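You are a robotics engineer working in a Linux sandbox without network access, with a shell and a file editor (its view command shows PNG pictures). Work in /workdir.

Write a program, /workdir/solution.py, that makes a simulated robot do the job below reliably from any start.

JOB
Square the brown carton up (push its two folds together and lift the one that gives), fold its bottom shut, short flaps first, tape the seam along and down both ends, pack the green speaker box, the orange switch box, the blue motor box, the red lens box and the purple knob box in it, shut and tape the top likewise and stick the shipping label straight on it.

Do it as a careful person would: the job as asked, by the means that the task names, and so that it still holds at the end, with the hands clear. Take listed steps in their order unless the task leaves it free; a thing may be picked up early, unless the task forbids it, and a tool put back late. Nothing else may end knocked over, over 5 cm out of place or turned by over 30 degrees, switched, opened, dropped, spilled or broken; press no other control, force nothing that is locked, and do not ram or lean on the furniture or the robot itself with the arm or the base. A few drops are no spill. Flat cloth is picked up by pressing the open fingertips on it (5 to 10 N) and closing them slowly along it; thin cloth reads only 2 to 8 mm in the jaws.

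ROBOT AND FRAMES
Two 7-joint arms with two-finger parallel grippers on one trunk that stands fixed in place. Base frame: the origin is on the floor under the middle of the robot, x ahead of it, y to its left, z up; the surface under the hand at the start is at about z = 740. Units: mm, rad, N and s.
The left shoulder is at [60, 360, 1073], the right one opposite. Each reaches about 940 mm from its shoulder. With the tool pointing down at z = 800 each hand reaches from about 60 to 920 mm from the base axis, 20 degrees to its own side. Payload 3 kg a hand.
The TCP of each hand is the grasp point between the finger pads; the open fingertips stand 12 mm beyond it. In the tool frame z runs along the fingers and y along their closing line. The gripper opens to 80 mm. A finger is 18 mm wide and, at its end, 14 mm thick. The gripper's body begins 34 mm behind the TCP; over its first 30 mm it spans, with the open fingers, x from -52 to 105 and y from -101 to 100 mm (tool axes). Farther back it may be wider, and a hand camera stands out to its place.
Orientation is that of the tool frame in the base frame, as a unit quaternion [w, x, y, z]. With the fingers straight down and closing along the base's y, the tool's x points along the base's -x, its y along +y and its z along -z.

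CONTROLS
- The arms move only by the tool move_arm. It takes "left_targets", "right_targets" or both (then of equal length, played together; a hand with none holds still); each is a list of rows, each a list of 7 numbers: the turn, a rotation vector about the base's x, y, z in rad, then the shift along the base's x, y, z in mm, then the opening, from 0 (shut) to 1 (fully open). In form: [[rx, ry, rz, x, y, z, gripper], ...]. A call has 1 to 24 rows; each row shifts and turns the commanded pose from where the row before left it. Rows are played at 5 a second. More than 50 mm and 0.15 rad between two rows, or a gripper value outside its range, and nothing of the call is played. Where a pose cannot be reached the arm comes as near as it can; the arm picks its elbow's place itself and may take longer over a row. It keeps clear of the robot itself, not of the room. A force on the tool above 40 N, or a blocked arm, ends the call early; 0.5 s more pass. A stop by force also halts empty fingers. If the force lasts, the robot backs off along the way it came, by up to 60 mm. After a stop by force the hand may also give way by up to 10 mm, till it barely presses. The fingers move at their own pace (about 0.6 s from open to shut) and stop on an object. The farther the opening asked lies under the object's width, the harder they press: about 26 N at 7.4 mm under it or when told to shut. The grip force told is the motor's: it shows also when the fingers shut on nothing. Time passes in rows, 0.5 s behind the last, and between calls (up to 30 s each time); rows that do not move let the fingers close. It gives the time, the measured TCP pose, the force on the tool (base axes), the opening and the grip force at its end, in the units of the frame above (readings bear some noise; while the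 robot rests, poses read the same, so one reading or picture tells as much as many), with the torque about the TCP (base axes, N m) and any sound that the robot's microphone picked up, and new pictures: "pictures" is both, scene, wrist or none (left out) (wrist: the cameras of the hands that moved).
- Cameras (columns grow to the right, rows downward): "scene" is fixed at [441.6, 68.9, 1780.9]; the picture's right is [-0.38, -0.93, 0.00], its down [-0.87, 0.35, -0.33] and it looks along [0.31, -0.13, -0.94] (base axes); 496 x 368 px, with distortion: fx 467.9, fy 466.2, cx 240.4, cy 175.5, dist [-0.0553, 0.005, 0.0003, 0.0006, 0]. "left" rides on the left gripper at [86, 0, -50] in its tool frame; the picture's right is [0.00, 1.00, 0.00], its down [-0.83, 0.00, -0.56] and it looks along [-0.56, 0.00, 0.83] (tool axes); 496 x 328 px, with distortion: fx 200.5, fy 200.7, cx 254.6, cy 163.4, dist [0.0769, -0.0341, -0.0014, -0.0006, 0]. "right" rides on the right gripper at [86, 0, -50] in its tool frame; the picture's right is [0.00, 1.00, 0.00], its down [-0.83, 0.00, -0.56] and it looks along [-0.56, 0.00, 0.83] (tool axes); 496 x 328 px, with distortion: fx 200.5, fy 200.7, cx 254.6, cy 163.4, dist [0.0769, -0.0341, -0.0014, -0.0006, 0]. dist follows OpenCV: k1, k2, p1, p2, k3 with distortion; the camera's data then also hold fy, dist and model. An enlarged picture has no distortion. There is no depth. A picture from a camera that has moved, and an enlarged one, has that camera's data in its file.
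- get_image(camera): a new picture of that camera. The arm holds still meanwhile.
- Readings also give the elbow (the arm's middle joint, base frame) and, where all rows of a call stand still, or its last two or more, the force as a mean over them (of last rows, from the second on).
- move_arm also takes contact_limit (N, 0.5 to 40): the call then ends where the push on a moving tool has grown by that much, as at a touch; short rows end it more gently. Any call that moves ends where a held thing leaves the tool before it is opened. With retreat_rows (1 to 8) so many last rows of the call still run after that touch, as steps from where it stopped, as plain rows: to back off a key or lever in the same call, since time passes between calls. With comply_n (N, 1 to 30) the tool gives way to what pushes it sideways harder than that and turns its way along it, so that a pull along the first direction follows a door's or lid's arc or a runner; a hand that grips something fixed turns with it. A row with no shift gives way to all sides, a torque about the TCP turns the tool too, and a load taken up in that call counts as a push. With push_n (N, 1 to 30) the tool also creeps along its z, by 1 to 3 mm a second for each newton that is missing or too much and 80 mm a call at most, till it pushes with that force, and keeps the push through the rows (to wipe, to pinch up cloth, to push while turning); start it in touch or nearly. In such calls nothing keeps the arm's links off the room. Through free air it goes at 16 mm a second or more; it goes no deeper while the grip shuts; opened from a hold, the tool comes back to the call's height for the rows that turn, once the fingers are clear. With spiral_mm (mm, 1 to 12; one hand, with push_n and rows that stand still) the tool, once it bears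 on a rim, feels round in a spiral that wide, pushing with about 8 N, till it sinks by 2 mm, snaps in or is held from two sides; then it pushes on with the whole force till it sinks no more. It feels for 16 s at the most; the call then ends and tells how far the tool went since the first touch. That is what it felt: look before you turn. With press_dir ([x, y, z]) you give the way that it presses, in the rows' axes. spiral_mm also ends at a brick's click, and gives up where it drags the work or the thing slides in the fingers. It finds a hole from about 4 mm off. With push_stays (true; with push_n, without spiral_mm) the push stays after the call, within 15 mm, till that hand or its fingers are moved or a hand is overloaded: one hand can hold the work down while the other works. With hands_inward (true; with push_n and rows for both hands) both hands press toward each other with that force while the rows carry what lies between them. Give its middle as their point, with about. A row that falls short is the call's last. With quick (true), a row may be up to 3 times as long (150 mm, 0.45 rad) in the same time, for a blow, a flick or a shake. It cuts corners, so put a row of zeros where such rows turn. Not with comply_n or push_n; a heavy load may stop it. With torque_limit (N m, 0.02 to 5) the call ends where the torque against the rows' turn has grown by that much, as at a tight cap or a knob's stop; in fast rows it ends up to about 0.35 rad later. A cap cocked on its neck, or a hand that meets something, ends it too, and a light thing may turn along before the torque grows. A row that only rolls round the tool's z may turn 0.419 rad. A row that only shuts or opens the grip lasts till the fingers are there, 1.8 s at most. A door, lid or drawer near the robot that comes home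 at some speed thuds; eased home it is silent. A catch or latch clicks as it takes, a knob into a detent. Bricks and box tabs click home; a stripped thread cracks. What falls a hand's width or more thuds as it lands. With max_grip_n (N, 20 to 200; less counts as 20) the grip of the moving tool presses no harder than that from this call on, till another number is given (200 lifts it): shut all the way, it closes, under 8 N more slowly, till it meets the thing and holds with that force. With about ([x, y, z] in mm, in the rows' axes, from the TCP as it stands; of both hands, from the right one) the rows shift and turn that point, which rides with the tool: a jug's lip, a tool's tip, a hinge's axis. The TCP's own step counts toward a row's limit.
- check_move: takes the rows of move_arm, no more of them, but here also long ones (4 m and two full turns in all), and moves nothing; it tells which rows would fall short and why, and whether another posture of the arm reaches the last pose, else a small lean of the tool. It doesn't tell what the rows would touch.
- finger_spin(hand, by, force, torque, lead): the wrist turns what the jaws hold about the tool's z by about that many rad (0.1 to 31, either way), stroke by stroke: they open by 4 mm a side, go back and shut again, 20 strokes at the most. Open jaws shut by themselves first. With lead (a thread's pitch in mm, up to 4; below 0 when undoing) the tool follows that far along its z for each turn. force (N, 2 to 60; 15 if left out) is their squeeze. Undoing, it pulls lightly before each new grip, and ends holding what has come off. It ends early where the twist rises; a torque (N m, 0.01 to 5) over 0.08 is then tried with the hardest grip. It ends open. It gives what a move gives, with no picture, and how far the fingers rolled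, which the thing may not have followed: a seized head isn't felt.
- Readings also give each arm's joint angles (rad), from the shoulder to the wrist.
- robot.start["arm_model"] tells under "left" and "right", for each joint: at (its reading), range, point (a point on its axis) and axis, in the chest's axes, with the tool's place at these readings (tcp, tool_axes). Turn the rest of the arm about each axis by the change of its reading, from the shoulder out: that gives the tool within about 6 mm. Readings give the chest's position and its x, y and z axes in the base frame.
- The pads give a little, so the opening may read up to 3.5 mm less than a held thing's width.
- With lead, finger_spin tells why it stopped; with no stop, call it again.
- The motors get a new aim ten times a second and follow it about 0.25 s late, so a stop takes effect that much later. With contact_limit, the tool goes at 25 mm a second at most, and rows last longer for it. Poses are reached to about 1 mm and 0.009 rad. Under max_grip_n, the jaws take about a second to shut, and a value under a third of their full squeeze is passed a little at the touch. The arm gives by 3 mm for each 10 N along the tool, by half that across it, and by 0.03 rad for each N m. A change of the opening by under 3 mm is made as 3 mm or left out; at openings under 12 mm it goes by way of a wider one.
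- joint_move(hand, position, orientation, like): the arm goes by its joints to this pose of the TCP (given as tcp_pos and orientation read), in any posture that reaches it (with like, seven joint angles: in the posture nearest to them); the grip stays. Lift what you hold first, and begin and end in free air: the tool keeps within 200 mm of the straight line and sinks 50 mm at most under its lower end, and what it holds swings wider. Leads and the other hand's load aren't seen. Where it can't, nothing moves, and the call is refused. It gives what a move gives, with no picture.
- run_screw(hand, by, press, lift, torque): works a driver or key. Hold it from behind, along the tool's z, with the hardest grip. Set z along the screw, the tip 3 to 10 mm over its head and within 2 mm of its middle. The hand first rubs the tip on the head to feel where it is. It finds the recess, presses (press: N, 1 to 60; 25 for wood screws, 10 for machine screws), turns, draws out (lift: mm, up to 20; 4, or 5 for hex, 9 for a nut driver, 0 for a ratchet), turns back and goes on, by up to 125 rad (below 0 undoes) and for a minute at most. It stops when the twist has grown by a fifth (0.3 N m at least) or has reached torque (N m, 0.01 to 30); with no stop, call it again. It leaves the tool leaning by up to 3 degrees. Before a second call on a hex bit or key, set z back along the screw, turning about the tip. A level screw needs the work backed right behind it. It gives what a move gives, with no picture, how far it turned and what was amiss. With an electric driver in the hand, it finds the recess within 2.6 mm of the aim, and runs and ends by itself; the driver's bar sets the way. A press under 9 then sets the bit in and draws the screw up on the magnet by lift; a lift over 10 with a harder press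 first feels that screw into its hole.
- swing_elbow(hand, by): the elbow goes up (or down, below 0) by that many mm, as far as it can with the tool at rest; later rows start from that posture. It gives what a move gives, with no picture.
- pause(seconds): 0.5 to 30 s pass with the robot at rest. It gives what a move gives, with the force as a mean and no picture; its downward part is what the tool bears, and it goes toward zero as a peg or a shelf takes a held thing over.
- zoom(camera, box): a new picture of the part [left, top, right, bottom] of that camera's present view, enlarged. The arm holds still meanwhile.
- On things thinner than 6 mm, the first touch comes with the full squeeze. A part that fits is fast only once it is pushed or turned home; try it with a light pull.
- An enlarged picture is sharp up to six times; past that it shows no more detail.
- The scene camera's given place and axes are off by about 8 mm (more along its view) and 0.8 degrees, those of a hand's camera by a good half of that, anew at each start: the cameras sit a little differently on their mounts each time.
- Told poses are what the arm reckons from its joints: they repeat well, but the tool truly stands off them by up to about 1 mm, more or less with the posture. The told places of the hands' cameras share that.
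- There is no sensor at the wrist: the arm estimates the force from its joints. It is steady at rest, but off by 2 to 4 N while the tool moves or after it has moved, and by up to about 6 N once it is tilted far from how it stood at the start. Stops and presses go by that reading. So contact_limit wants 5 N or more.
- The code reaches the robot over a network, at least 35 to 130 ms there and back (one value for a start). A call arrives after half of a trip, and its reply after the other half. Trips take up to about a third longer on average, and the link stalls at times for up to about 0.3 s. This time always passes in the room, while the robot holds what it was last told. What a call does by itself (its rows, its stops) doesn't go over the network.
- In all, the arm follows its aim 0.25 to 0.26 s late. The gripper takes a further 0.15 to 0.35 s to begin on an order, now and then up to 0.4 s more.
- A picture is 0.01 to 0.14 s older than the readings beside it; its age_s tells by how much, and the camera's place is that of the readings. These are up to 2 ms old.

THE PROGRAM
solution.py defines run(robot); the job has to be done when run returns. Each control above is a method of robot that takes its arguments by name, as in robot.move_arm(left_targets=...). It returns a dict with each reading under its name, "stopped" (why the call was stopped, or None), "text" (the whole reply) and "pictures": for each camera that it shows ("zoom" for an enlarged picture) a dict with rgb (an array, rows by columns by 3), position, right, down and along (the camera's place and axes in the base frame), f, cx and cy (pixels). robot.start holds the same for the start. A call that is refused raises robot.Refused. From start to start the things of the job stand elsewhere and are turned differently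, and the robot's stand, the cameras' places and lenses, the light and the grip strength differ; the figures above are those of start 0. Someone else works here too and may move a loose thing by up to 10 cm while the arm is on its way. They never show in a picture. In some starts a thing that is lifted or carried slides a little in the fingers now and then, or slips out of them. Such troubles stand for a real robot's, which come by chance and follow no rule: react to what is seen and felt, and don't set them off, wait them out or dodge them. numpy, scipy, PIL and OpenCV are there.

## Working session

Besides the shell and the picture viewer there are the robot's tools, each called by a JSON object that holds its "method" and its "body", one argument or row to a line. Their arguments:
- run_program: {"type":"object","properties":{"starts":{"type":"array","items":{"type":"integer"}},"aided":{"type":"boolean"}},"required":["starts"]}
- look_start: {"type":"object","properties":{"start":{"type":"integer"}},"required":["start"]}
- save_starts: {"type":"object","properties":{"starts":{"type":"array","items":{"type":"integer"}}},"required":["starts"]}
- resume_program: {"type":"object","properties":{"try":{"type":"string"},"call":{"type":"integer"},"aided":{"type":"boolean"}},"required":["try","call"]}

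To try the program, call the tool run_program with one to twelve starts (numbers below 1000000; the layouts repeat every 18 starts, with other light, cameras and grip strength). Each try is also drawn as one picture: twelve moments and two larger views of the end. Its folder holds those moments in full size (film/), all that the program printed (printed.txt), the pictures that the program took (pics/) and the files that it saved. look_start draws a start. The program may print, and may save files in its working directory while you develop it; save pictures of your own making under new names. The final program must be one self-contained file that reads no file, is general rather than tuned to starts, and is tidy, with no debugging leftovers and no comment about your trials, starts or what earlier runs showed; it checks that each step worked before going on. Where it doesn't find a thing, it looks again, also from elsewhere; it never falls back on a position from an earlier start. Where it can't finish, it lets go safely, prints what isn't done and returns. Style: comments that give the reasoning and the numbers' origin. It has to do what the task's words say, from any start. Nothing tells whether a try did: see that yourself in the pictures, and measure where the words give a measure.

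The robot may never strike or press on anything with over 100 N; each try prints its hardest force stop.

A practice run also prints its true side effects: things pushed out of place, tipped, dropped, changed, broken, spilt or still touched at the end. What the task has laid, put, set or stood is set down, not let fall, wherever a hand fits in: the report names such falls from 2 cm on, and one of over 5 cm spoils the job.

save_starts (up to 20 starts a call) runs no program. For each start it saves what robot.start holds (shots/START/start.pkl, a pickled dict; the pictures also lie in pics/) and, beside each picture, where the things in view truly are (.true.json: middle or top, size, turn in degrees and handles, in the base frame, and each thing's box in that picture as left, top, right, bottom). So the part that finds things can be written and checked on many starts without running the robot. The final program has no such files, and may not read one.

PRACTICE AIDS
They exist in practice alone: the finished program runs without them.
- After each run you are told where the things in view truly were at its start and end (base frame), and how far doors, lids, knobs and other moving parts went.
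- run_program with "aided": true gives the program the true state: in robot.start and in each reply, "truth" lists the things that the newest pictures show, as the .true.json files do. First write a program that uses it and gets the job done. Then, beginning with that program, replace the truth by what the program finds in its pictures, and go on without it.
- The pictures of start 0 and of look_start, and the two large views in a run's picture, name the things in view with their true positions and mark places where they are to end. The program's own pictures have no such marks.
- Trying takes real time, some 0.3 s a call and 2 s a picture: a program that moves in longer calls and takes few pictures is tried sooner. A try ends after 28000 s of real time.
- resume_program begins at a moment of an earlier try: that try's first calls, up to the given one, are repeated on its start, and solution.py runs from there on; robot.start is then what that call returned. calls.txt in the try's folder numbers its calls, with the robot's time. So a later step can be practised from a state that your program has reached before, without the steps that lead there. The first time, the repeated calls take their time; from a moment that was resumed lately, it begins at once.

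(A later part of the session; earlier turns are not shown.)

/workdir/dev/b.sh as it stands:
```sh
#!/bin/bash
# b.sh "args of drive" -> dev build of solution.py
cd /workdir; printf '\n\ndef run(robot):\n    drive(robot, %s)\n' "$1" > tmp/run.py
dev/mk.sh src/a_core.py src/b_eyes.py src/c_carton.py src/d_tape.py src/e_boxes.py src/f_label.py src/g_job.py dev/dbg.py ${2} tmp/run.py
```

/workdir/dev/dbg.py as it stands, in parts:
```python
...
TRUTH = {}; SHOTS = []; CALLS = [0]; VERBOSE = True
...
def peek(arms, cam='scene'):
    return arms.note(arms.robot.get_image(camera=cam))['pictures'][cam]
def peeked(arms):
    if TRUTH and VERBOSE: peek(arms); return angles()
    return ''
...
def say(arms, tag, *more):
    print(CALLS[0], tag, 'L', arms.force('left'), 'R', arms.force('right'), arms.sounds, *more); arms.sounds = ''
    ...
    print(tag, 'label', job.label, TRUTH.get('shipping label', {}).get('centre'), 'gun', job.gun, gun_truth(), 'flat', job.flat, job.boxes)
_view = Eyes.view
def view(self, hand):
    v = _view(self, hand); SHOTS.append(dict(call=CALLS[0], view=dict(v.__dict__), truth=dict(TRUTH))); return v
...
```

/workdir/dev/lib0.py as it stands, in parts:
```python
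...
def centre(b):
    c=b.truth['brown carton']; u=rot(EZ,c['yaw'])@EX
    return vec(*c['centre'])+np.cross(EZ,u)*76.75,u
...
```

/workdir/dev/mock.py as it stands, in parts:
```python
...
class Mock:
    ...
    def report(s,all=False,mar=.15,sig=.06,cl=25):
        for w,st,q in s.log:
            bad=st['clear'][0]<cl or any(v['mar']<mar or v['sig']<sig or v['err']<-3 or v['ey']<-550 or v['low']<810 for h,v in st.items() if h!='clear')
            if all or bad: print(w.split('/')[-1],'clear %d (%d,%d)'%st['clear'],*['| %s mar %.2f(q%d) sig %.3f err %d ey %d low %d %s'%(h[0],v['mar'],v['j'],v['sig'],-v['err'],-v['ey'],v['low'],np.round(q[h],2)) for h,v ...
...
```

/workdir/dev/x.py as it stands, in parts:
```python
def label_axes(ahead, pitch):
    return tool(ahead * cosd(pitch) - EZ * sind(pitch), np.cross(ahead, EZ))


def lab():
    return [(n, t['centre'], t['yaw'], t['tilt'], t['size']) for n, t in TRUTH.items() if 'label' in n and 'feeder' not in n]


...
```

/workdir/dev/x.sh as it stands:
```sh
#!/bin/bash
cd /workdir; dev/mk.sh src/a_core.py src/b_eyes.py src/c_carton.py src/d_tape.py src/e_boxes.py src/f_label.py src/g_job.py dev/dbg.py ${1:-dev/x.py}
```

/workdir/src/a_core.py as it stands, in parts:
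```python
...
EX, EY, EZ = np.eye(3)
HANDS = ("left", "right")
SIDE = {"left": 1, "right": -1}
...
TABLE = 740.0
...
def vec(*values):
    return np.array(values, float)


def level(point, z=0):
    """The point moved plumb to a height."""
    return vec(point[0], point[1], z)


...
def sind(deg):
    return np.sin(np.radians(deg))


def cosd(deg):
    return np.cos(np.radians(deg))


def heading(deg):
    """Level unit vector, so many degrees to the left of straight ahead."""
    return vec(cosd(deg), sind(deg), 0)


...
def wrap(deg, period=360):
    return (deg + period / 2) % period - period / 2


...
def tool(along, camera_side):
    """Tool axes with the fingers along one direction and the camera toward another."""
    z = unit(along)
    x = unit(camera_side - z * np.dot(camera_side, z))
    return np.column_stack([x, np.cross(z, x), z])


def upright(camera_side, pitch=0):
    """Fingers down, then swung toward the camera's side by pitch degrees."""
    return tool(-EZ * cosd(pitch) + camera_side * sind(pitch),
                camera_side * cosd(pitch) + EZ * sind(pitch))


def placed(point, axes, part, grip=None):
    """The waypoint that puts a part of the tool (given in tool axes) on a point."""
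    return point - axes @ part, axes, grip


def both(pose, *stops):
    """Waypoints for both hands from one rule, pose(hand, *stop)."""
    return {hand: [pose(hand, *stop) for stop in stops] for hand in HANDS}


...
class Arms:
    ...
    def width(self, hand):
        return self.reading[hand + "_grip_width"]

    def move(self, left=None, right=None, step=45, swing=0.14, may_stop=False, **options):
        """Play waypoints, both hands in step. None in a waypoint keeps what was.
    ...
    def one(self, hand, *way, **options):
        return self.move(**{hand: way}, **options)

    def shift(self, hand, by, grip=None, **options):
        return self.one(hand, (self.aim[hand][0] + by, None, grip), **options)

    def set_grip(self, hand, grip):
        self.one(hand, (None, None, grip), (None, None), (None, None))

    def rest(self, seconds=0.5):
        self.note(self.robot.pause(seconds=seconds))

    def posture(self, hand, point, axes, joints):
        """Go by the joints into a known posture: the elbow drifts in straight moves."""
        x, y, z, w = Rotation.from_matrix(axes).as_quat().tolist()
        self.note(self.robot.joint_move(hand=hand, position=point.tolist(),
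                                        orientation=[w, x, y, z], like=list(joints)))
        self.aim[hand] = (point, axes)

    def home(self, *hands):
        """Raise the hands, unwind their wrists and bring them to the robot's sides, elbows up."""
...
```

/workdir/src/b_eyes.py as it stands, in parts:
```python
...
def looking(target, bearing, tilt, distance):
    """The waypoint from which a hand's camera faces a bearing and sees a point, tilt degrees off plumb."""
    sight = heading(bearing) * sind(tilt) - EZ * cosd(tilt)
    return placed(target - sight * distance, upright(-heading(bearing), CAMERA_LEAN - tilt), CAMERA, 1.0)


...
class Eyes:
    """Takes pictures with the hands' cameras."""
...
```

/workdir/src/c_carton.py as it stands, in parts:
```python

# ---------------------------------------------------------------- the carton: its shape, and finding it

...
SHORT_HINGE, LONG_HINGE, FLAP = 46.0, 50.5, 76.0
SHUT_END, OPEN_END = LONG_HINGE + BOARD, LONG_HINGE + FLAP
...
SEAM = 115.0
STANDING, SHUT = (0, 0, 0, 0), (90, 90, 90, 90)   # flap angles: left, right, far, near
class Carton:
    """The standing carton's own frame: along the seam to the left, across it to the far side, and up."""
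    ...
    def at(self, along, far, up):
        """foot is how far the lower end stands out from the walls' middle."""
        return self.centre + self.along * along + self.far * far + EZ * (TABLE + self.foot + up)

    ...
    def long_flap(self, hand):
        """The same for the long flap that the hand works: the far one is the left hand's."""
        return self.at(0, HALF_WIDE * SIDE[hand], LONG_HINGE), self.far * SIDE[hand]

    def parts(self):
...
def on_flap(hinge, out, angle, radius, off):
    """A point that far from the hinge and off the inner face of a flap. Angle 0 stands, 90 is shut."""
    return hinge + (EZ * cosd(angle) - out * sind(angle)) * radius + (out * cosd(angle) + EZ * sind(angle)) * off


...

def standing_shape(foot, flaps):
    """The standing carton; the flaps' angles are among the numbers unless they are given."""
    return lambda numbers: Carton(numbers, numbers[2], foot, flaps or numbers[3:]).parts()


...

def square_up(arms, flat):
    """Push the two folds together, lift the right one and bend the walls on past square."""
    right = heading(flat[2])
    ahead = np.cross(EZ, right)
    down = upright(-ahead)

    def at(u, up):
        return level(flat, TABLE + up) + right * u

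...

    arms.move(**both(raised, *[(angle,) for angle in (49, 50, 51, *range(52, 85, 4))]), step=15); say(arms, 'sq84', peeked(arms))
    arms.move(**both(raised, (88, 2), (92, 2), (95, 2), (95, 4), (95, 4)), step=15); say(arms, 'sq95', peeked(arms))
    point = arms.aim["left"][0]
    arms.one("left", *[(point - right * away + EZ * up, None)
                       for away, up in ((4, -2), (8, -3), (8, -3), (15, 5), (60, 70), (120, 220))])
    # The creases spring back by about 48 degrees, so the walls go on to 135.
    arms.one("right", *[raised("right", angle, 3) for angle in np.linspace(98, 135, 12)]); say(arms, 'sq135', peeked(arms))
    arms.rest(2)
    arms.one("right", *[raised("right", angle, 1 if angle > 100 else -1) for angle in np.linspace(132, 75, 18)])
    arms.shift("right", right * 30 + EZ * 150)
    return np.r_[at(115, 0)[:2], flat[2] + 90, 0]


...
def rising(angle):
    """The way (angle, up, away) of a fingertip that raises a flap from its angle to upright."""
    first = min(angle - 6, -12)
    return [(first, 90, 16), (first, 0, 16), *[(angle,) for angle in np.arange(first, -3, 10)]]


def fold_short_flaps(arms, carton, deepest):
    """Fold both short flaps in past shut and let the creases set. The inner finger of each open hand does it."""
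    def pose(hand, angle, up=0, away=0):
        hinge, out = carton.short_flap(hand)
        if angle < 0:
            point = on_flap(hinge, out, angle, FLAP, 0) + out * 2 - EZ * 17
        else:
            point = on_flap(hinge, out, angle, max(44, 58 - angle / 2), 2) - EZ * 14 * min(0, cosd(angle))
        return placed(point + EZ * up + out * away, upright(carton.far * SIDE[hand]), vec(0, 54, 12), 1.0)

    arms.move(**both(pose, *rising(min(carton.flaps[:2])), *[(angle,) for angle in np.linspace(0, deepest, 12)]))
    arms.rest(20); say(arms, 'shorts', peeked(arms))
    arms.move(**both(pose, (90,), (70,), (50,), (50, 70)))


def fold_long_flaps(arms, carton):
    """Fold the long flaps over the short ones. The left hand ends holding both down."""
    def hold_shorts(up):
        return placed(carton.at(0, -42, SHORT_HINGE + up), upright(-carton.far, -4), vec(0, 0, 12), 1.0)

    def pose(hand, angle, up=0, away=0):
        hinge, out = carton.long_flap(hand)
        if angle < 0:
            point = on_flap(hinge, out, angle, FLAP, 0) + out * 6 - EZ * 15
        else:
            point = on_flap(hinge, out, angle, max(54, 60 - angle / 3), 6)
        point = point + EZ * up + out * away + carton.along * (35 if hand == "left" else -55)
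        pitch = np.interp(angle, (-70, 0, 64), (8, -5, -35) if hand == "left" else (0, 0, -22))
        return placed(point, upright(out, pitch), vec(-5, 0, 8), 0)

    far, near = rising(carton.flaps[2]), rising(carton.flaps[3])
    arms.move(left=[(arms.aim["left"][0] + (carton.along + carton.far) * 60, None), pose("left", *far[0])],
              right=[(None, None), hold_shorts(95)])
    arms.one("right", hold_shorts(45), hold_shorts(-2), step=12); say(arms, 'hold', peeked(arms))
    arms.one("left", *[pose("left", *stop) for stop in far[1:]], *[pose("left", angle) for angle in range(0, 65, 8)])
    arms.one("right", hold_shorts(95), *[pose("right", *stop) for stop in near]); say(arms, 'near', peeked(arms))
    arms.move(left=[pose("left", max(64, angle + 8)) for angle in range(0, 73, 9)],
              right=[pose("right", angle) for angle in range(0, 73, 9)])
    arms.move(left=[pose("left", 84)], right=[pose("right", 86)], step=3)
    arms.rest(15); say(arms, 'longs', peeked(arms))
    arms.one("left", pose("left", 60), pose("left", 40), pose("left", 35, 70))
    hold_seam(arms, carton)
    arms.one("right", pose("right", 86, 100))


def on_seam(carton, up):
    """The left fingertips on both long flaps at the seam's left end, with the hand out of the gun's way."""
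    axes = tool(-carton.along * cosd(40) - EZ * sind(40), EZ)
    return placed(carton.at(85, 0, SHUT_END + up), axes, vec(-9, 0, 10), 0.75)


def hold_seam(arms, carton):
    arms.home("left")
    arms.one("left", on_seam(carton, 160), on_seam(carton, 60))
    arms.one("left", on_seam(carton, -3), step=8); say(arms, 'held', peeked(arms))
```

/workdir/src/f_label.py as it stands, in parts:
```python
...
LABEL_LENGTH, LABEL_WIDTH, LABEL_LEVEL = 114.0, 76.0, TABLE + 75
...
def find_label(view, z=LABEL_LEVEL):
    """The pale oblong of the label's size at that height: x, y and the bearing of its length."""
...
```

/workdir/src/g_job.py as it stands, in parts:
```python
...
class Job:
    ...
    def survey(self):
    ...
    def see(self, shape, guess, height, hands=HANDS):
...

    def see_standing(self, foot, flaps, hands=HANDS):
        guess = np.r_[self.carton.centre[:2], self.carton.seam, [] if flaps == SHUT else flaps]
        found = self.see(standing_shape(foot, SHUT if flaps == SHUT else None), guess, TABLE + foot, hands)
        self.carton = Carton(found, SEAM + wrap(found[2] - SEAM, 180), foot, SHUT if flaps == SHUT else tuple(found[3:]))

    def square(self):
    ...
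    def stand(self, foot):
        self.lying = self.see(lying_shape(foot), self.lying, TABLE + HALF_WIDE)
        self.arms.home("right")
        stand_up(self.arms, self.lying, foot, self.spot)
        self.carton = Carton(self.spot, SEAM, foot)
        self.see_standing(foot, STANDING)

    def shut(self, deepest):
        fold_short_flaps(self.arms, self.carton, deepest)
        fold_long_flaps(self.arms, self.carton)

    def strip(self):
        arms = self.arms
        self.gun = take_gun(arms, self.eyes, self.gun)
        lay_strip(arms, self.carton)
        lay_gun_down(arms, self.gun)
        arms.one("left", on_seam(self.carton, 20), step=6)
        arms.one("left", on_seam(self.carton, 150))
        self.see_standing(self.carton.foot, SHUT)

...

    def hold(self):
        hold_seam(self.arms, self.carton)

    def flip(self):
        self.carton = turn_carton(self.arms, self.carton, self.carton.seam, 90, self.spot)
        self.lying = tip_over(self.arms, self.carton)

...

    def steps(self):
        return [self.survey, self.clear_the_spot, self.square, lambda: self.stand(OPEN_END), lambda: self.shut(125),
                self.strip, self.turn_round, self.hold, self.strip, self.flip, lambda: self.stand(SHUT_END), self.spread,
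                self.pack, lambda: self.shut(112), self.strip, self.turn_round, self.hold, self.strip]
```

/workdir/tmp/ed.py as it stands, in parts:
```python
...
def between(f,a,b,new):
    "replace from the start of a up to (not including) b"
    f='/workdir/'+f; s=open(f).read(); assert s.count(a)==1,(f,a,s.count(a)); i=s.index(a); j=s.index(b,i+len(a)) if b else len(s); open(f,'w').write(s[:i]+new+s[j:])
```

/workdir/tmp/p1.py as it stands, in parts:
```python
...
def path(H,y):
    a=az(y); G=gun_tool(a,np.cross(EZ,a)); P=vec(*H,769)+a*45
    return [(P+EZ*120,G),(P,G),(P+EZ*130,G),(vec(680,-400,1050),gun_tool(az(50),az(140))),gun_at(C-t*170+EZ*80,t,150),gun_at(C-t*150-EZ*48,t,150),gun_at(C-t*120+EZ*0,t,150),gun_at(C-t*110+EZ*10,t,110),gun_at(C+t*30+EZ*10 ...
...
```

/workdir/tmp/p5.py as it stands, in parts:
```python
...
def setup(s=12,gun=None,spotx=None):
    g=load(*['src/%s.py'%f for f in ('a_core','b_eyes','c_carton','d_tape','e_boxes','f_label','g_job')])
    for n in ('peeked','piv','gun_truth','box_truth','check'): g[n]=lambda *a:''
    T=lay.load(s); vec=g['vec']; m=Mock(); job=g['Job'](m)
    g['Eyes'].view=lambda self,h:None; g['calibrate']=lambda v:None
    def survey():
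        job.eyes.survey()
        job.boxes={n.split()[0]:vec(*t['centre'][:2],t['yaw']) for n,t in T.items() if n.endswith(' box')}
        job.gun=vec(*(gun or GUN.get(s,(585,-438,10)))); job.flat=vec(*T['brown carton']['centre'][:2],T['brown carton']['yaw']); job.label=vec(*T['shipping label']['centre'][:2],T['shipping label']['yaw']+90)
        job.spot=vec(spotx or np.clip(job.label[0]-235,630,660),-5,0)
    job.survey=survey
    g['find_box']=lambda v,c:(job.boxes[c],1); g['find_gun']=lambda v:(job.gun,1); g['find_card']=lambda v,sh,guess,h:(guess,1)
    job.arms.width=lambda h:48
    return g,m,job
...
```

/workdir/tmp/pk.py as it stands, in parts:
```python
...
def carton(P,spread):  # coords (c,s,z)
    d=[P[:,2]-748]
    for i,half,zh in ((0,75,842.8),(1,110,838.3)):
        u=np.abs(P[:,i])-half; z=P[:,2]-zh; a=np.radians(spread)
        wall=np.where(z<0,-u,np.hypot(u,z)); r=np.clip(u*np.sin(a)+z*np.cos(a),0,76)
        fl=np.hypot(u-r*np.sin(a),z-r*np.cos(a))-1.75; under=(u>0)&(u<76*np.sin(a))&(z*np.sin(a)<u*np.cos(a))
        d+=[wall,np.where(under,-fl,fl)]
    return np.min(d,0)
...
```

```bash
cd /workdir; python3 - <<'E'
import sys; sys.path.insert(0,'tmp'); from ed import *
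s=open('src/f_label.py').read()+'''

LABEL_PANEL, LABEL_PINCH = LABEL_LENGTH / 3, 17.0
LABEL_FAR = -36.5


def label_axes(ahead, pitch):
    return tool(ahead * cosd(pitch) - EZ * sind(pitch), np.cross(EZ, ahead))


def take_label(arms, label):
    ahead = heading(label[2])
    axes = label_axes(ahead, 36)
    bend = level(label, LABEL_LEVEL) - ahead * (LABEL_LENGTH / 2 - LABEL_PANEL)

    def pose(back, up, grip):
        return placed(bend - ahead * back + EZ * up, axes, EZ * (12 + LABEL_PANEL - LABEL_PINCH), grip)

    arms.home("right")
    arms.one("right", pose(60, 130, 0.75))
    arms.posture("right", *pose(60, 130, 0.75)[:2], LIKE)
    arms.one("right", pose(35, 0, 0.75))
    arms.one("right", pose(0, 0, 0.75), step=8)
    arms.set_grip("right", 0); say(arms, 'label pinched', arms.width('right'), lab(arms, 'right'))
    arms.one("right", pose(3, 10, 0), pose(10, 40, 0), pose(30, 90, 0), step=8)
    arms.one("right", pose(60, 180, 0)); say(arms, 'label lifted', arms.width('right'), lab(arms, 'right'))


def stick_label(arms, carton):
    def holder(up, back=0, grip=0):
        pitch = np.interp(up, (16, 72), (50, 36))
        reach = np.sqrt(np.interp(up, (16, 72), (91, 96)) ** 2 - min(up, 72) ** 2)
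        point = carton.at(LABEL_LENGTH / 2 - reach - back, LABEL_FAR, SHUT_END + 2 + up)
        return placed(point, label_axes(carton.along, pitch), vec(0, 0, 12), grip)

    def presser(along, up, far=0):
        return placed(carton.at(along, LABEL_FAR + far, SHUT_END + 2 + up), upright(carton.along, -35), vec(7, 0, 11), 0)

    arms.one("right", holder(170), holder(85), step=30, swing=0.1); say(arms, 'label over', lab(arms, 'left'))
    for ups in ((72, 64), (56, 48), (40, 32), (24, 16)):
        arms.one("right", *map(holder, ups), step=5); say(arms, 'label down', lab(arms, 'left'))
    arms.one("left", presser(70, 120), presser(38, 15))
    arms.one("left", presser(38, -3), step=5); say(arms, 'label pressed', lab(arms))
    arms.one("left", presser(38, 8), presser(10, 8), presser(10, -3), step=5); say(arms, 'label pressed', lab(arms))
    arms.set_grip("right", 0.1); say(arms, 'label let go', lab(arms))
    point = arms.aim["right"][0]
    arms.one("right", (point - carton.along * 12 + EZ * 4, None), (point - carton.along * 35 + EZ * 4, None), step=4); say(arms, 'label left', lab(arms))
    arms.shift("right", EZ * 80 - carton.along * 60)
    arms.one("right", looking(carton.at(0, LABEL_FAR, SHUT_END), 100, 55, 280)); say(arms, 'label left', lab(arms, 'right'))
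    for along in (-10, -38):
        arms.one("left", (arms.aim["left"][0] + EZ * 14, None), presser(along, 11), presser(along, -3), step=5); say(arms, 'label pressed', lab(arms, 'right'))
    arms.shift("left", EZ * 100)
LIKE = (-0.3, 1.0, 0.45, 1.45, -2.25, 0.35, -2.65)
'''
open('src/f_label.py','w').write(s)
sub('src/g_job.py','    def steps(self):','''    def put_label(self):
        arms = self.arms
        arms.home("right")
        arms.one("right", looking(level(self.label, LABEL_LEVEL), 0, 30, 260))
        self.label, share = find_label(self.eyes.view("right")); say(arms, 'label', self.label, share, lab(arms, None))
        arms.home("left")
        arms.one("left", looking(self.carton.at(0, LABEL_FAR, SHUT_END + 30), -90, 55, 300))
        take_label(arms, self.label)
        stick_label(arms, self.carton)
        self.see_standing(SHUT_END, SHUT); say(arms, 'end', lab(arms, None))

    def steps(self):''')
between('src/g_job.py','        return [self.survey',None,'''        return [self.survey, self.clear_the_spot, self.square, lambda: self.stand(OPEN_END), lambda: self.shut(True),
                self.strip, self.turn_round, self.strip, self.flip, lambda: self.stand(SHUT_END), self.spread,
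                self.pack, lambda: self.shut(False), self.strip, self.turn_round, self.strip, self.put_label]
''')
between('src/g_job.py','    def hold(self)','    def flip','')
between('src/g_job.py','    def shut(self','        self.gun = take_gun','''    def shut(self, empty):
        fold_short_flaps(self.arms, self.carton, 148 if empty else 112)
        fold_long_flaps(self.arms, self.carton, empty)
        self.see_standing(self.carton.foot, (80, 80, 45, 45))

    def strip(self):
        arms = self.arms
        hold_seam(arms, self.carton)
''')
between('src/g_job.py','    def see_standing','    def square','''    def see_standing(self, foot, flaps, hands=HANDS):
        found = self.see(standing_shape(foot), np.r_[self.carton.centre[:2], self.carton.seam, flaps], TABLE + foot, hands)
        self.carton = Carton(found, SEAM + wrap(found[2] - SEAM, 180), foot, tuple(found[3:]))

''')
between('src/c_carton.py','def standing_shape','# -------','''def standing_shape(foot):
    """The standing carton: x, y, the seam's bearing and the angles of the four upper flaps."""
    return lambda numbers: Carton(numbers, numbers[2], foot, numbers[3:]).parts()


''')
sub('src/c_carton.py','arms.rest(2)','arms.rest(6)')
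sub('src/c_carton.py','upright(carton.far * SIDE[hand]), vec(0, 54, 12), 1.0)','upright(carton.far * SIDE[hand], 10), vec(0, 54, 12), 1.0)')
sub('src/c_carton.py','''    arms.rest(20); say(arms, 'shorts', peeked(arms))
    arms.move(**both(pose, (90,), (70,), (50,), (50, 70)))''','''    arms.rest(12); say(arms, 'shorts', peeked(arms))
    arms.move(**both(pose, (110,), (90,), (70,), (50,), (50, 70)))''')
between('src/c_carton.py','def fold_long_flaps','def on_seam','''def fold_long_flaps(arms, carton, empty):
    """Fold the long flaps over the short ones."""
    def hold_shorts(up):
        return placed(carton.at(0, -42, SHORT_HINGE + up), upright(-carton.far, -4), vec(0, 0, 12), 1.0)

    def pose(hand, angle, up=0, away=0):
        hinge, out = carton.long_flap(hand)
        if angle < 0:
            point = on_flap(hinge, out, angle, FLAP, 0) + out * 6 - EZ * 15
        else:
            point = on_flap(hinge, out, angle, max(52, 60 - angle / 3), 6)
        pitch = np.interp(angle, (-70, 0, 64), (8, -5, -35) if hand == "left" else (0, -5, -35))
        return placed(point + EZ * up + out * away + carton.along * 35, upright(out, pitch), vec(-5, 0, 8), 0)

    far, near = rising(carton.flaps[2]), rising(carton.flaps[3])
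    arms.move(**{hand: [(arms.aim[hand][0] + (carton.along + carton.far) * 60 * SIDE[hand], None)] for hand in HANDS})
    if empty:
        arms.move(**both(pose, *rising(min(carton.flaps[2:]))))
        lead = np.interp(range(0, 73, 9), (0, 36, 72), (0, 36, 80))
    else:
        arms.move(left=[pose("left", *far[0])], right=[hold_shorts(95)])
        arms.one("right", hold_shorts(45), hold_shorts(-2), step=12); say(arms, 'hold', peeked(arms))
        arms.one("left", *[pose("left", *stop) for stop in far[1:]], *[pose("left", angle) for angle in range(0, 65, 8)])
        arms.one("right", hold_shorts(95), *[pose("right", *stop) for stop in near]); say(arms, 'near', peeked(arms))
        lead = np.interp(range(0, 73, 9), (54, 72), (64, 80))
    arms.move(left=[pose("left", angle) for angle in lead], right=[pose("right", angle) for angle in range(0, 73, 9)])
    arms.move(left=[pose("left", 84)], right=[pose("right", 86)], step=3)
    arms.rest(10); say(arms, 'longs', peeked(arms))
    arms.move(**both(pose, (70,), (50,), (30,), (30, 60, 20)))


''')
s=open('dev/dbg.py').read().replace('_view = Eyes.view','''def lab(arms, cam='scene'):
    if not TRUTH: return ''
    if cam: peek(arms, cam)
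    t = TRUTH.get('shipping label'); return t and vec(*t['centre'], t['yaw'], t['tilt'])
_view = Eyes.view''')
open('dev/dbg.py','w').write(s)
sub('tmp/p5.py',"'box_truth','check'","'box_truth','check','lab'")
sub('tmp/p5.py',"g['find_gun']=","g['find_label']=lambda v:(job.label,1); g['find_gun']=")
E
python3 tmp/p5.py 17 | grep -v -e take_box -e clear_the -e look_for | cut -c1-230
```

```text
== step 0 7 calls t 12
== step 1 54 calls t 98
== step 2 35 calls t 196
== step 3 18 calls t 241
== step 4 13 calls t 297
fold_long_flaps:280 clear 51 (37,37) | l mar 0.76(q4) sig 0.056 err 0 ey 283 low 1011 [ 0.21  0.86  0.29  0.87  0.04  1.65 -2.28] | r mar 0.60(q6) sig 0.099 err 0 ey 298 low 1011 [ 0.35  0.13  0.26  2.13 -0.16  0.57  0.29]
home:175 clear 101 (37,37) | l mar 0.76(q4) sig 0.056 err 0 ey 337 low 1011 [ 0.29  0.21 -0.2   1.83  0.05  1.11  0.07]
== step 5 71 calls t 412
== step 6 20 calls t 455
== step 7 71 calls t 571
== step 8 11 calls t 590
tip_over:206 clear 213 (37,37) | l mar 0.10(q5) sig 0.229 err 0 ey 270 low 814 [ 0.37  0.49  0.12  2.46 -2.76  1.41  1.45] | r mar 0.10(q5) sig 0.229 err 0 ey 264 low 814 [ 0.44  0.48  0.04  2.47 -2.77  1.4   1.48]
tip_over:207 clear 147 (37,37) | l mar 0.11(q5) sig 0.229 err 0 ey 268 low 814 [ 0.4   0.51  0.16  2.41 -2.7   1.4   1.41] | r mar 0.11(q5) sig 0.229 err 0 ey 262 low 814 [ 0.46  0.5   0.08  2.42 -2.7   1.39  1.44]
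== step 9 18 calls t 635
== step 10 10 calls t 676
== step 11 64 calls t 785
== step 12 16 calls t 851
== step 13 71 calls t 967
== step 14 20 calls t 1010
== step 15 71 calls t 1126
== step 16 36 calls t 1212
put_label:134 clear 327 (37,36) | r mar 0.00(q4) sig 0.002 err 224 ey 399 low 887 [-0.12  1.57 -0.01  0.1   0.    1.94 -0.12]
home:175 clear 323 (37,36) | r mar 0.00(q4) sig 0.009 err 326 ey 391 low 772 [ 0.1   1.59 -0.01  0.1   0.01  2.66  0.09]
home:177 JOINT dev 211 sink 199 clear 300 (37,35) | r mar 0.00(q4) sig 0.007 err 0 ey 347 low 864 [ 0.06  0.2   0.04  1.83 -0.01  1.11  0.1 ]
stick_label:64 clear 138 (37,35) | r mar 0.00(q6) sig 0.021 err 281 ey 444 low 1011 [-2.35 -0.48  2.49  1.75  1.21  1.48 -0.6 ]
stick_label:67 clear 25 (37,35) | l mar 0.72(q6) sig 0.115 err 0 ey 327 low 947 [ 0.13  0.52  0.49  2.08  0.92  0.14 -1.52]
stick_label:68 clear 27 (37,35) | l mar 0.68(q6) sig 0.111 err 0 ey 293 low 929 [ 0.11  0.57  0.51  2.06  0.94  0.11 -1.56]
stick_label:69 clear 4 (37,35) | l mar 0.69(q6) sig 0.112 err 0 ey 293 low 929 [ 0.2   0.61  0.44  1.99  0.87  0.12 -1.47]
stick_label:70 clear 12 (37,35) | r mar 0.35(q3) sig 0.162 err 0 ey 198 low 937 [-2.32 -0.76  2.51  1.66  1.18  1.31 -0.76]
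stick_label:72 clear 15 (37,35) | r mar 0.35(q3) sig 0.159 err 0 ey 208 low 938 [-2.37 -0.77  2.5   1.63  1.16  1.36 -0.78]
```

```bash
cd /workdir; python3 - <<'E'
import sys; sys.path.insert(0,'tmp'); from ed import *
sub('src/f_label.py','LIKE = (-0.3, 1.0, 0.45, 1.45, -2.25, 0.35, -2.65)','LIKE = (0.6, 0.95, -0.55, 1.45, 2.1, 0.4, -0.9)')
sub('src/g_job.py','looking(level(self.label, LABEL_LEVEL), 0, 30, 260)','looking(level(self.label, LABEL_LEVEL), 0, 48, 330)')
sub('src/f_label.py','upright(carton.along, -35), vec(7, 0, 11)','upright(carton.along, -45), vec(7, 0, 10)')
sub('src/f_label.py','presser(10, 8), presser(10, -3)','presser(13, 8), presser(13, -3)')
E
cat > tmp/p7.py <<'E'
from p5 import *
for s in map(int,sys.argv[1:]):
    g,m,job=setup(s); job.survey(); job.carton=g['Carton'](job.spot,115,54); job.arms.home('left','right'); m.log=[]
    job.put_label(); print('layout',s); m.report(cl=30)
E
cd tmp; python3 p7.py 17 12 9 0 | cut -c1-200
```

```text
layout 17
take_label:46 JOINT dev 62 sink 0 clear 333 (37,12) | r mar 0.18(q6) sig 0.005 err 0 ey 292 low 963 [ 0.33  0.93 -0.41  1.11  2.62 -0.39 -0.5 ]
take_label:47 clear 332 (37,12) | r mar 0.23(q6) sig 0.043 err 0 ey 299 low 871 [ 0.3   1.28 -0.46  0.86  2.63 -0.33 -0.37]
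take_label:48 clear 354 (37,11) | r mar 0.00(q6) sig 0.000 err 36 ey 356 low 865 [-0.08  1.38  0.35  0.69  1.63 -0.58 -0.11]
take_label:49 clear 390 (37,12) | r mar 0.00(q6) sig 0.008 err 34 ey 357 low 864 [-0.09  1.38  0.38  0.7   1.59 -0.58 -0.09]
take_label:50 clear 343 (37,13) | r mar 0.00(q6) sig 0.001 err 28 ey 355 low 870 [ 0.02  1.07  0.17  0.96  1.87 -0.55 -0.14]
take_label:51 clear 335 (37,14) | r mar 0.00(q6) sig 0.041 err 3 ey 339 low 991 [ 0.03  0.84  0.17  1.14  1.98 -0.58 -0.23]
stick_label:64 clear 128 (37,35) | r mar 0.10(q6) sig 0.023 err 0 ey 333 low 1011 [ 0.33  0.44 -0.07  1.7   1.02  1.32 -0.53]
stick_label:69 clear 19 (37,35) | l mar 0.72(q6) sig 0.089 err 0 ey 301 low 913 [ 0.12  0.64  0.54  1.92  1.55  0.14 -2.18]
stick_label:70 clear 26 (37,35) | r mar 1.08(q2) sig 0.168 err 0 ey 263 low 937 [ 0.42  0.65 -0.11  1.69  0.88  1.11 -0.65]
stick_label:72 clear 29 (37,35) | r mar 1.07(q2) sig 0.165 err 0 ey 274 low 938 [ 0.38  0.66 -0.14  1.66  0.86  1.15 -0.67]
layout 12
take_label:45 clear 251 (37,15) | r mar 0.11(q6) sig 0.075 err 0 ey 348 low 976 [ 0.13  0.57  0.22  1.98  0.78 -0.47  0.94]
take_label:46 JOINT dev 77 sink 40 clear 222 (37,15) | r mar 0.11(q6) sig 0.012 err 0 ey 311 low 976 [ 0.76  0.65 -0.57  1.64  2.63 -0.05 -0.63]
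take_label:47 clear 222 (37,15) | r mar 0.06(q5) sig 0.107 err 0 ey 206 low 871 [ 0.77  0.99 -0.65  1.51  2.8   0.11 -0.59]
take_label:48 clear 227 (37,13) | r mar 0.08(q5) sig 0.092 err 0 ey 208 low 871 [ 0.64  1.06 -0.54  1.31  2.69  0.02 -0.55]
stick_label:64 clear 111 (37,35) | r mar 0.39(q5) sig 0.059 err 0 ey 329 low 979 [ 0.13  0.54  0.21  1.79  0.92  1.18 -0.64]
stick_label:69 clear 19 (37,35) | l mar 0.76(q6) sig 0.096 err 0 ey 289 low 913 [ 0.19  0.58  0.47  1.98  1.72  0.18 -2.29]
stick_label:70 clear 26 (37,35) | r mar 1.14(q2) sig 0.178 err 0 ey 295 low 937 [ 0.22  0.59  0.14  1.81  0.77  0.99 -0.61]
stick_label:72 clear 29 (37,35) | r mar 1.13(q2) sig 0.176 err 0 ey 305 low 938 [ 0.19  0.59  0.11  1.78  0.75  1.04 -0.63]
layout 9
take_label:46 JOINT dev 45 sink 0 clear 278 (37,14) | r mar 0.21(q6) sig 0.004 err 0 ey 280 low 963 [ 0.33  0.89 -0.21  1.14  2.36 -0.37 -0.41]
take_label:47 clear 278 (37,13) | r mar 0.26(q6) sig 0.035 err 0 ey 273 low 871 [ 0.35  1.24 -0.31  0.9   2.35 -0.29 -0.25]
take_label:48 clear 301 (37,13) | r mar 0.00(q6) sig 0.000 err 28 ey 316 low 867 [ 0.02  1.45  0.46  0.48  1.91 -0.55 -0.56]
take_label:49 clear 334 (37,12) | r mar 0.02(q6) sig 0.011 err 27 ey 314 low 867 [ 0.03  1.46  0.47  0.45  1.93 -0.56 -0.6 ]
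take_label:50 clear 288 (37,14) | r mar 0.00(q6) sig 0.000 err 30 ey 323 low 871 [ 0.03  1.09  0.35  0.96  1.74 -0.55 -0.2 ]
take_label:51 clear 278 (37,15) | r mar 0.00(q6) sig 0.037 err 2 ey 329 low 991 [ 0.01  0.85  0.35  1.15  1.86 -0.58 -0.26]
stick_label:64 clear 111 (37,35) | r mar 0.10(q6) sig 0.013 err 0 ey 334 low 1011 [ 0.12  0.52  0.2   1.67  0.88  1.28 -0.54]
stick_label:69 clear 19 (37,35) | l mar 0.72(q6) sig 0.089 err 0 ey 301 low 913 [ 0.12  0.64  0.54  1.92  1.55  0.14 -2.18]
stick_label:70 clear 26 (37,35) | r mar 1.08(q2) sig 0.167 err 0 ey 294 low 937 [ 0.22  0.65  0.12  1.7   0.74  1.03 -0.58]
stick_label:72 clear 29 (37,35) | r mar 1.07(q2) sig 0.164 err 0 ey 305 low 938 [ 0.18  0.66  0.1   1.67  0.72  1.08 -0.61]
layout 0
take_label:45 clear 318 (37,35) | r mar 0.29(q6) sig 0.037 err 0 ey 456 low 1001 [-0.56  0.81  0.74  1.58  1.23 -0.28 -0.09]
take_label:46 JOINT dev 81 sink 79 clear 401 (37,12) | r mar 0.29(q6) sig 0.030 err 0 ey 456 low 937 [ 0.33  0.73 -0.47  1.57  1.89  0.24 -0.11]
stick_label:69 clear 19 (37,35) | l mar 0.72(q6) sig 0.089 err 0 ey 301 low 913 [ 0.12  0.64  0.54  1.92  1.55  0.14 -2.18]
stick_label:70 clear 26 (37,35) | r mar 1.05(q2) sig 0.167 err 0 ey 240 low 937 [ 0.57  0.68 -0.31  1.68  0.99  1.17 -0.69]
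stick_label:72 clear 29 (37,35) | r mar 1.04(q2) sig 0.163 err 0 ey 250 low 938 [ 0.53  0.69 -0.33  1.65  0.97  1.22 -0.72]
```

```bash
cd /workdir; python3 - <<'E'
import sys; sys.path.insert(0,'tmp'); from ed import *
sub('src/f_label.py','\nLIKE = (0.6, 0.95, -0.55, 1.45, 2.1, 0.4, -0.9)','')
sub('src/f_label.py','np.cross(EZ, ahead))','np.cross(ahead, EZ))')
sub('src/f_label.py','''    arms.one("right", pose(60, 130, 0.75))
    arms.posture("right", *pose(60, 130, 0.75)[:2], LIKE)
    arms.one("right", pose(35, 0, 0.75))''','''    arms.posture("right", *pose(70, 120, 0.75)[:2], (-0.8, 1.15, 0.9, 1.6, -2.2, 0.6, 0.0))
    arms.one("right", pose(35, 0, 0.75))''')
sub('src/f_label.py','''    arms.one("right", holder(170), holder(85)''','''    arms.one("right", (vec(680, -280, 1020), label_axes(heading(55), 55)), holder(170), holder(85)''')
E
cd tmp; sed -i 's/m.report(cl=30)/m.report(cl=22,all=len(sys.argv)==2)/' p7.py; python3 p7.py 17 | cut -c1-200 | grep -e take_l -e stick_label:6[0-4];  python3 p7.py 12 9 0 | cut -c1-200
```

```text
take_label:45 JOINT dev 76 sink 34 clear 300 (37,35) | r mar 0.78(q5) sig 0.166 err 0 ey 527 low 980 [-0.88  0.92  1.02  1.71 -2.08  0.76  0.12]
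take_label:46 clear 394 (37,19) | r mar 0.54(q2) sig 0.142 err 0 ey 528 low 871 [-0.74  1.19  0.9   1.47 -2.28  0.72  0.19]
take_label:47 clear 424 (37,19) | r mar 0.45(q2) sig 0.120 err 0 ey 521 low 871 [-0.69  1.28  0.89  1.29 -2.23  0.67  0.07]
take_label:48 clear 439 (37,19) | r mar 0.45(q2) sig 0.120 err 0 ey 511 low 871 [-0.69  1.28  0.89  1.29 -2.23  0.67  0.07]
take_label:49 clear 407 (37,19) | r mar 0.47(q2) sig 0.122 err 0 ey 525 low 876 [-0.8   1.06  0.97  1.53 -2.11  0.73  0.06]
take_label:50 clear 393 (37,19) | r mar 0.74(q2) sig 0.155 err 0 ey 525 low 991 [-0.91  0.87  1.09  1.68 -1.94  0.76 -0.01]
stick_label:63 clear 151 (37,23) | r mar 0.21(q2) sig 0.149 err 0 ey 618 low 1011 [-0.86  1.52  1.64  1.8  -0.76  1.1  -2.59]
stick_label:63 clear 111 (37,23) | r mar 0.09(q2) sig 0.164 err 0 ey 526 low 979 [-0.72  1.64  1.55  1.69 -0.77  1.14 -2.81]
layout 12
stick_label:63 clear 111 (37,23) | r mar 0.14(q2) sig 0.117 err 0 ey 614 low 1005 [-0.78  1.59  1.57  1.8  -0.73  1.11 -2.77]
stick_label:63 clear 124 (37,23) | r mar 0.12(q2) sig 0.179 err 0 ey 523 low 979 [-0.78  1.61  1.53  1.8  -0.76  1.08 -2.8 ]
stick_label:65 clear 126 (37,23) | r mar 0.10(q2) sig 0.178 err 0 ey 523 low 962 [-0.78  1.61  1.5   1.8  -0.78  1.08 -2.81]
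stick_label:65 clear 138 (40,23) | r mar 0.13(q2) sig 0.178 err 0 ey 523 low 954 [-0.78  1.58  1.47  1.79 -0.82  1.08 -2.8 ]
stick_label:68 clear 19 (37,23) | l mar 0.76(q6) sig 0.096 err 0 ey 289 low 913 [ 0.19  0.58  0.47  1.98  1.72  0.18 -2.29]
stick_label:73 clear 152 (37,40) | r mar 0.31(q2) sig 0.166 err 0 ey 558 low 1011 [-0.94  0.86  1.4   1.98 -0.59  0.98 -1.06]
layout 9
stick_label:63 clear 113 (37,23) | r mar 0.17(q2) sig 0.150 err 0 ey 618 low 1011 [-0.71  1.56  1.66  1.67 -0.71  1.22 -2.74]
stick_label:63 clear 111 (37,23) | r mar 0.08(q2) sig 0.166 err 0 ey 507 low 979 [-0.72  1.64  1.56  1.69 -0.77  1.14 -2.81]
stick_label:65 clear 126 (37,23) | r mar 0.07(q2) sig 0.167 err 0 ey 507 low 962 [-0.73  1.64  1.53  1.69 -0.8   1.14 -2.83]
stick_label:65 clear 138 (40,23) | r mar 0.09(q2) sig 0.167 err 0 ey 507 low 954 [-0.73  1.61  1.5   1.68 -0.84  1.14 -2.82]
stick_label:65 clear 143 (40,23) | r mar 0.12(q2) sig 0.167 err 0 ey 507 low 946 [-0.72  1.59  1.47  1.68 -0.88  1.14 -2.81]
stick_label:65 clear 147 (40,23) | r mar 0.15(q2) sig 0.168 err 0 ey 505 low 937 [-0.71  1.56  1.44  1.68 -0.92  1.13 -2.79]
stick_label:68 clear 19 (37,23) | l mar 0.72(q6) sig 0.089 err 0 ey 301 low 913 [ 0.12  0.64  0.54  1.92  1.55  0.14 -2.18]
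layout 0
take_label:45 JOINT dev 76 sink 19 clear 300 (37,35) | r mar 0.73(q2) sig 0.092 err 0 ey 560 low 990 [-0.96  0.99  0.92  1.59 -1.95  0.18 -0.41]
take_label:46 clear 511 (37,18) | r mar 0.41(q2) sig 0.079 err 0 ey 561 low 871 [-0.82  1.32  0.87  1.28 -2.16  0.17 -0.36]
take_label:50 clear 508 (37,18) | r mar 0.66(q2) sig 0.092 err 0 ey 555 low 986 [-0.98  0.93  0.98  1.61 -1.68  0.22 -0.64]
stick_label:63 clear 111 (37,23) | r mar 0.11(q2) sig 0.105 err 0 ey 613 low 979 [-0.72  1.61  1.54  1.7  -0.74  1.13 -2.83]
stick_label:65 clear 126 (37,23) | r mar 0.10(q2) sig 0.167 err 0 ey 507 low 962 [-0.73  1.61  1.51  1.69 -0.76  1.12 -2.84]
stick_label:65 clear 138 (40,23) | r mar 0.12(q2) sig 0.167 err 0 ey 508 low 954 [-0.72  1.58  1.48  1.69 -0.8   1.12 -2.84]
stick_label:68 clear 19 (37,23) | l mar 0.72(q6) sig 0.089 err 0 ey 301 low 913 [ 0.12  0.64  0.54  1.92  1.55  0.14 -2.18]
```

```bash
cd /workdir; python3 - <<'E'
import sys; sys.path.insert(0,'tmp'); from ed import *
sub('src/f_label.py','(-0.8, 1.15, 0.9, 1.6, -2.2, 0.6, 0.0)','(-0.55, 1.0, 0.7, 1.6, -2.25, 0.5, 0.1)')
sub('src/f_label.py','''    arms.one("right", (vec(680, -280, 1020), label_axes(heading(55), 55)), holder(170), holder(85)''','''    halfway = vec(700, -280, 1020), label_axes(heading(20), 75)
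    arms.one("right", halfway, step=30, swing=0.1)
    arms.posture("right", *halfway, (0.25, 0.35, -0.1, 1.8, 0, 0.8, -1.4))
    arms.one("right", holder(170), holder(85)''')
E
cd tmp; python3 p7.py 17 | cut -c1-200 | grep -e take_l -e stick_label:6[0-7];  python3 p7.py 12 9 0 | cut -c1-200
```

```text
take_label:45 JOINT dev 51 sink 1 clear 300 (37,35) | r mar 0.89(q5) sig 0.159 err 0 ey 487 low 991 [-0.71  0.77  0.78  1.69 -1.97  0.61  0.21]
take_label:46 clear 394 (37,19) | r mar 0.65(q2) sig 0.135 err 0 ey 492 low 871 [-0.6   1.07  0.69  1.45 -2.18  0.6   0.29]
take_label:47 clear 424 (37,19) | r mar 0.56(q2) sig 0.114 err 0 ey 491 low 871 [-0.57  1.17  0.69  1.27 -2.11  0.56  0.16]
take_label:48 clear 439 (37,19) | r mar 0.56(q2) sig 0.114 err 0 ey 486 low 871 [-0.57  1.17  0.69  1.27 -2.11  0.56  0.16]
take_label:49 clear 407 (37,19) | r mar 0.57(q2) sig 0.116 err 0 ey 492 low 876 [-0.66  0.93  0.75  1.51 -1.99  0.6   0.14]
take_label:50 clear 393 (37,19) | r mar 0.87(q2) sig 0.148 err 0 ey 490 low 991 [-0.75  0.71  0.83  1.66 -1.81  0.6   0.05]
stick_label:64 clear 336 (37,37) | r mar 0.98(q2) sig 0.154 err 0 ey 518 low 1011 [-1.06  0.75  1.37  1.93 -0.89  0.92 -1.26]
stick_label:65 JOINT dev 111 sink 104 clear 307 (37,18) | r mar 0.98(q2) sig 0.152 err 0 ey 518 low 1010 [ 0.14  0.23 -0.03  1.99  0.11  0.68 -1.88]
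stick_label:66 clear 111 (37,23) | r mar 0.00(q7) sig 0.160 err 0 ey 350 low 979 [-0.13  0.65  0.52  1.7   0.71  1.11 -3.65]
layout 12
stick_label:66 clear 111 (37,23) | r mar 0.00(q7) sig 0.166 err 0 ey 364 low 979 [-0.22  0.62  0.63  1.81  0.7   1.05 -3.65]
stick_label:68 clear 126 (37,23) | r mar 0.00(q7) sig 0.164 err 0 ey 378 low 962 [-0.28  0.67  0.69  1.82  0.6   0.99 -3.64]
stick_label:68 clear 138 (40,23) | r mar 0.01(q7) sig 0.164 err 0 ey 376 low 954 [-0.25  0.67  0.66  1.82  0.55  0.95 -3.63]
stick_label:68 clear 143 (40,23) | r mar 0.03(q7) sig 0.165 err 0 ey 370 low 946 [-0.22  0.67  0.63  1.83  0.5   0.91 -3.6 ]
stick_label:68 clear 147 (40,23) | r mar 0.05(q7) sig 0.165 err 0 ey 364 low 937 [-0.18  0.67  0.59  1.84  0.45  0.86 -3.58]
stick_label:71 clear 19 (37,23) | l mar 0.76(q6) sig 0.096 err 0 ey 289 low 913 [ 0.19  0.58  0.47  1.98  1.72  0.18 -2.29]
stick_label:72 clear 26 (37,23) | r mar 0.07(q7) sig 0.166 err 0 ey 358 low 937 [-0.18  0.67  0.59  1.84  0.45  0.86 -3.58]
stick_label:74 clear 29 (37,23) | r mar 0.04(q7) sig 0.165 err 0 ey 369 low 938 [-0.21  0.67  0.57  1.81  0.44  0.92 -3.6 ]
stick_label:75 clear 88 (37,23) | r mar 0.05(q7) sig 0.158 err 0 ey 385 low 968 [-0.3   0.57  0.57  1.73  0.43  1.13 -3.59]
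layout 9
stick_label:66 clear 111 (37,23) | r mar 0.00(q7) sig 0.160 err 0 ey 350 low 979 [-0.13  0.65  0.52  1.7   0.71  1.11 -3.65]
stick_label:68 clear 126 (37,23) | r mar 0.00(q7) sig 0.158 err 0 ey 363 low 962 [-0.19  0.7   0.59  1.7   0.62  1.05 -3.64]
stick_label:68 clear 138 (40,23) | r mar 0.01(q7) sig 0.158 err 0 ey 361 low 954 [-0.16  0.7   0.56  1.71  0.57  1.02 -3.63]
stick_label:68 clear 143 (40,23) | r mar 0.02(q7) sig 0.159 err 0 ey 356 low 946 [-0.13  0.71  0.53  1.72  0.53  0.97 -3.61]
stick_label:68 clear 147 (40,23) | r mar 0.04(q7) sig 0.159 err 0 ey 350 low 937 [-0.09  0.71  0.49  1.72  0.48  0.93 -3.59]
stick_label:71 clear 19 (37,23) | l mar 0.72(q6) sig 0.089 err 0 ey 301 low 913 [ 0.12  0.64  0.54  1.92  1.55  0.14 -2.18]
stick_label:72 clear 26 (37,23) | r mar 0.06(q7) sig 0.160 err 0 ey 344 low 937 [-0.09  0.71  0.49  1.72  0.48  0.93 -3.59]
stick_label:74 clear 29 (37,23) | r mar 0.04(q7) sig 0.158 err 0 ey 356 low 938 [-0.13  0.71  0.48  1.7   0.47  0.98 -3.61]
stick_label:75 clear 88 (37,23) | r mar 0.04(q7) sig 0.149 err 0 ey 373 low 968 [-0.21  0.62  0.46  1.61  0.45  1.18 -3.59]
layout 0
take_label:45 JOINT dev 81 sink 0 clear 300 (37,35) | r mar 0.57(q6) sig 0.054 err 0 ey 512 low 991 [-0.72  0.84  0.58  1.52 -1.93 -0.01 -0.18]
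take_label:46 clear 511 (37,18) | r mar 0.51(q2) sig 0.059 err 0 ey 523 low 871 [-0.67  1.21  0.64  1.22 -2.17  0.04 -0.13]
take_label:47 clear 528 (37,18) | r mar 0.44(q2) sig 0.042 err 0 ey 513 low 868 [-0.57  1.29  0.55  1.07 -1.72  0.   -0.52]
take_label:48 clear 531 (37,19) | r mar 0.44(q2) sig 0.044 err 0 ey 496 low 868 [-0.57  1.29  0.55  1.07 -1.72  0.   -0.52]
take_label:49 clear 512 (37,18) | r mar 0.46(q2) sig 0.044 err 0 ey 510 low 874 [-0.66  1.    0.57  1.36 -1.73  0.01 -0.43]
take_label:50 clear 508 (37,18) | r mar 0.59(q6) sig 0.055 err 0 ey 512 low 991 [-0.79  0.77  0.67  1.61 -1.47  0.04 -0.64]
stick_label:66 clear 111 (37,23) | r mar 0.00(q7) sig 0.160 err 0 ey 350 low 979 [-0.13  0.65  0.52  1.7   0.71  1.11 -3.65]
stick_label:68 clear 126 (37,23) | r mar 0.00(q7) sig 0.158 err 0 ey 363 low 962 [-0.19  0.7   0.59  1.7   0.62  1.05 -3.64]
stick_label:68 clear 138 (40,23) | r mar 0.01(q7) sig 0.158 err 0 ey 361 low 954 [-0.16  0.7   0.56  1.71  0.57  1.02 -3.63]
stick_label:68 clear 143 (40,23) | r mar 0.02(q7) sig 0.159 err 0 ey 356 low 946 [-0.13  0.71  0.53  1.72  0.53  0.97 -3.61]
stick_label:68 clear 147 (40,23) | r mar 0.04(q7) sig 0.159 err 0 ey 350 low 937 [-0.09  0.71  0.49  1.72  0.48  0.93 -3.59]
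stick_label:71 clear 19 (37,23) | l mar 0.72(q6) sig 0.089 err 0 ey 301 low 913 [ 0.12  0.64  0.54  1.92  1.55  0.14 -2.18]
stick_label:72 clear 26 (37,23) | r mar 0.06(q7) sig 0.160 err 0 ey 344 low 937 [-0.09  0.71  0.49  1.72  0.48  0.93 -3.59]
stick_label:74 clear 29 (37,23) | r mar 0.04(q7) sig 0.158 err 0 ey 356 low 938 [-0.13  0.71  0.48  1.7   0.47  0.98 -3.61]
stick_label:75 clear 88 (37,23) | r mar 0.04(q7) sig 0.149 err 0 ey 373 low 968 [-0.21  0.62  0.46  1.61  0.45  1.18 -3.59]
```

```bash
cd /workdir; python3 - <<'E'
import sys; sys.path.insert(0,'tmp'); from ed import *
sub('src/f_label.py','(-0.55, 1.0, 0.7, 1.6, -2.25, 0.5, 0.1)','(-0.65, 1.05, 0.85, 1.6, -2.25, 0.55, 0.1)')
sub('src/f_label.py','(0.25, 0.35, -0.1, 1.8, 0, 0.8, -1.4)','(-0.65, 0.4, 0.85, 1.95, -0.35, 0.75, -1.6)')
E
cd tmp; python3 p7.py 17 | cut -c1-200 | grep -e take_label:4[57] -e stick_label:6[0-7];  python3 p7.py 12 9 0 | cut -c1-200; cd ..; dev/b.sh "0, 99"
```

```text
take_label:45 JOINT dev 60 sink 14 clear 300 (37,35) | r mar 0.84(q5) sig 0.163 err 0 ey 508 low 990 [-0.8   0.84  0.91  1.7  -2.02  0.68  0.16]
take_label:47 clear 424 (37,19) | r mar 0.51(q2) sig 0.117 err 0 ey 507 low 871 [-0.63  1.22  0.8   1.28 -2.17  0.62  0.12]
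stick_label:64 clear 336 (37,37) | r mar 0.89(q2) sig 0.161 err 0 ey 536 low 1011 [-1.08  0.84  1.43  1.92 -0.99  0.99 -1.22]
stick_label:65 JOINT dev 39 sink 33 clear 322 (37,37) | r mar 0.89(q2) sig 0.132 err 0 ey 536 low 1011 [-0.71  0.34  0.87  1.98 -0.31  0.7  -1.61]
stick_label:66 clear 111 (37,23) | r mar 0.51(q2) sig 0.117 err 0 ey 508 low 979 [-0.67  1.22  1.28  1.73 -0.23  0.96 -3.11]
layout 12
stick_label:71 clear 19 (37,23) | l mar 0.76(q6) sig 0.096 err 0 ey 289 low 913 [ 0.19  0.58  0.47  1.98  1.72  0.18 -2.29]
layout 9
stick_label:71 clear 19 (37,23) | l mar 0.72(q6) sig 0.089 err 0 ey 301 low 913 [ 0.12  0.64  0.54  1.92  1.55  0.14 -2.18]
layout 0
take_label:47 clear 528 (37,18) | r mar 0.39(q2) sig 0.054 err 0 ey 528 low 865 [-0.64  1.34  0.7   1.09 -1.81  0.08 -0.57]
take_label:48 clear 531 (37,19) | r mar 0.39(q2) sig 0.054 err 0 ey 510 low 865 [-0.64  1.34  0.7   1.09 -1.81  0.08 -0.57]
take_label:49 clear 512 (37,18) | r mar 0.41(q2) sig 0.055 err 0 ey 530 low 871 [-0.76  1.06  0.73  1.38 -1.8   0.1  -0.49]
stick_label:71 clear 19 (37,23) | l mar 0.72(q6) sig 0.089 err 0 ey 301 low 913 [ 0.12  0.64  0.54  1.92  1.55  0.14 -2.18]
```

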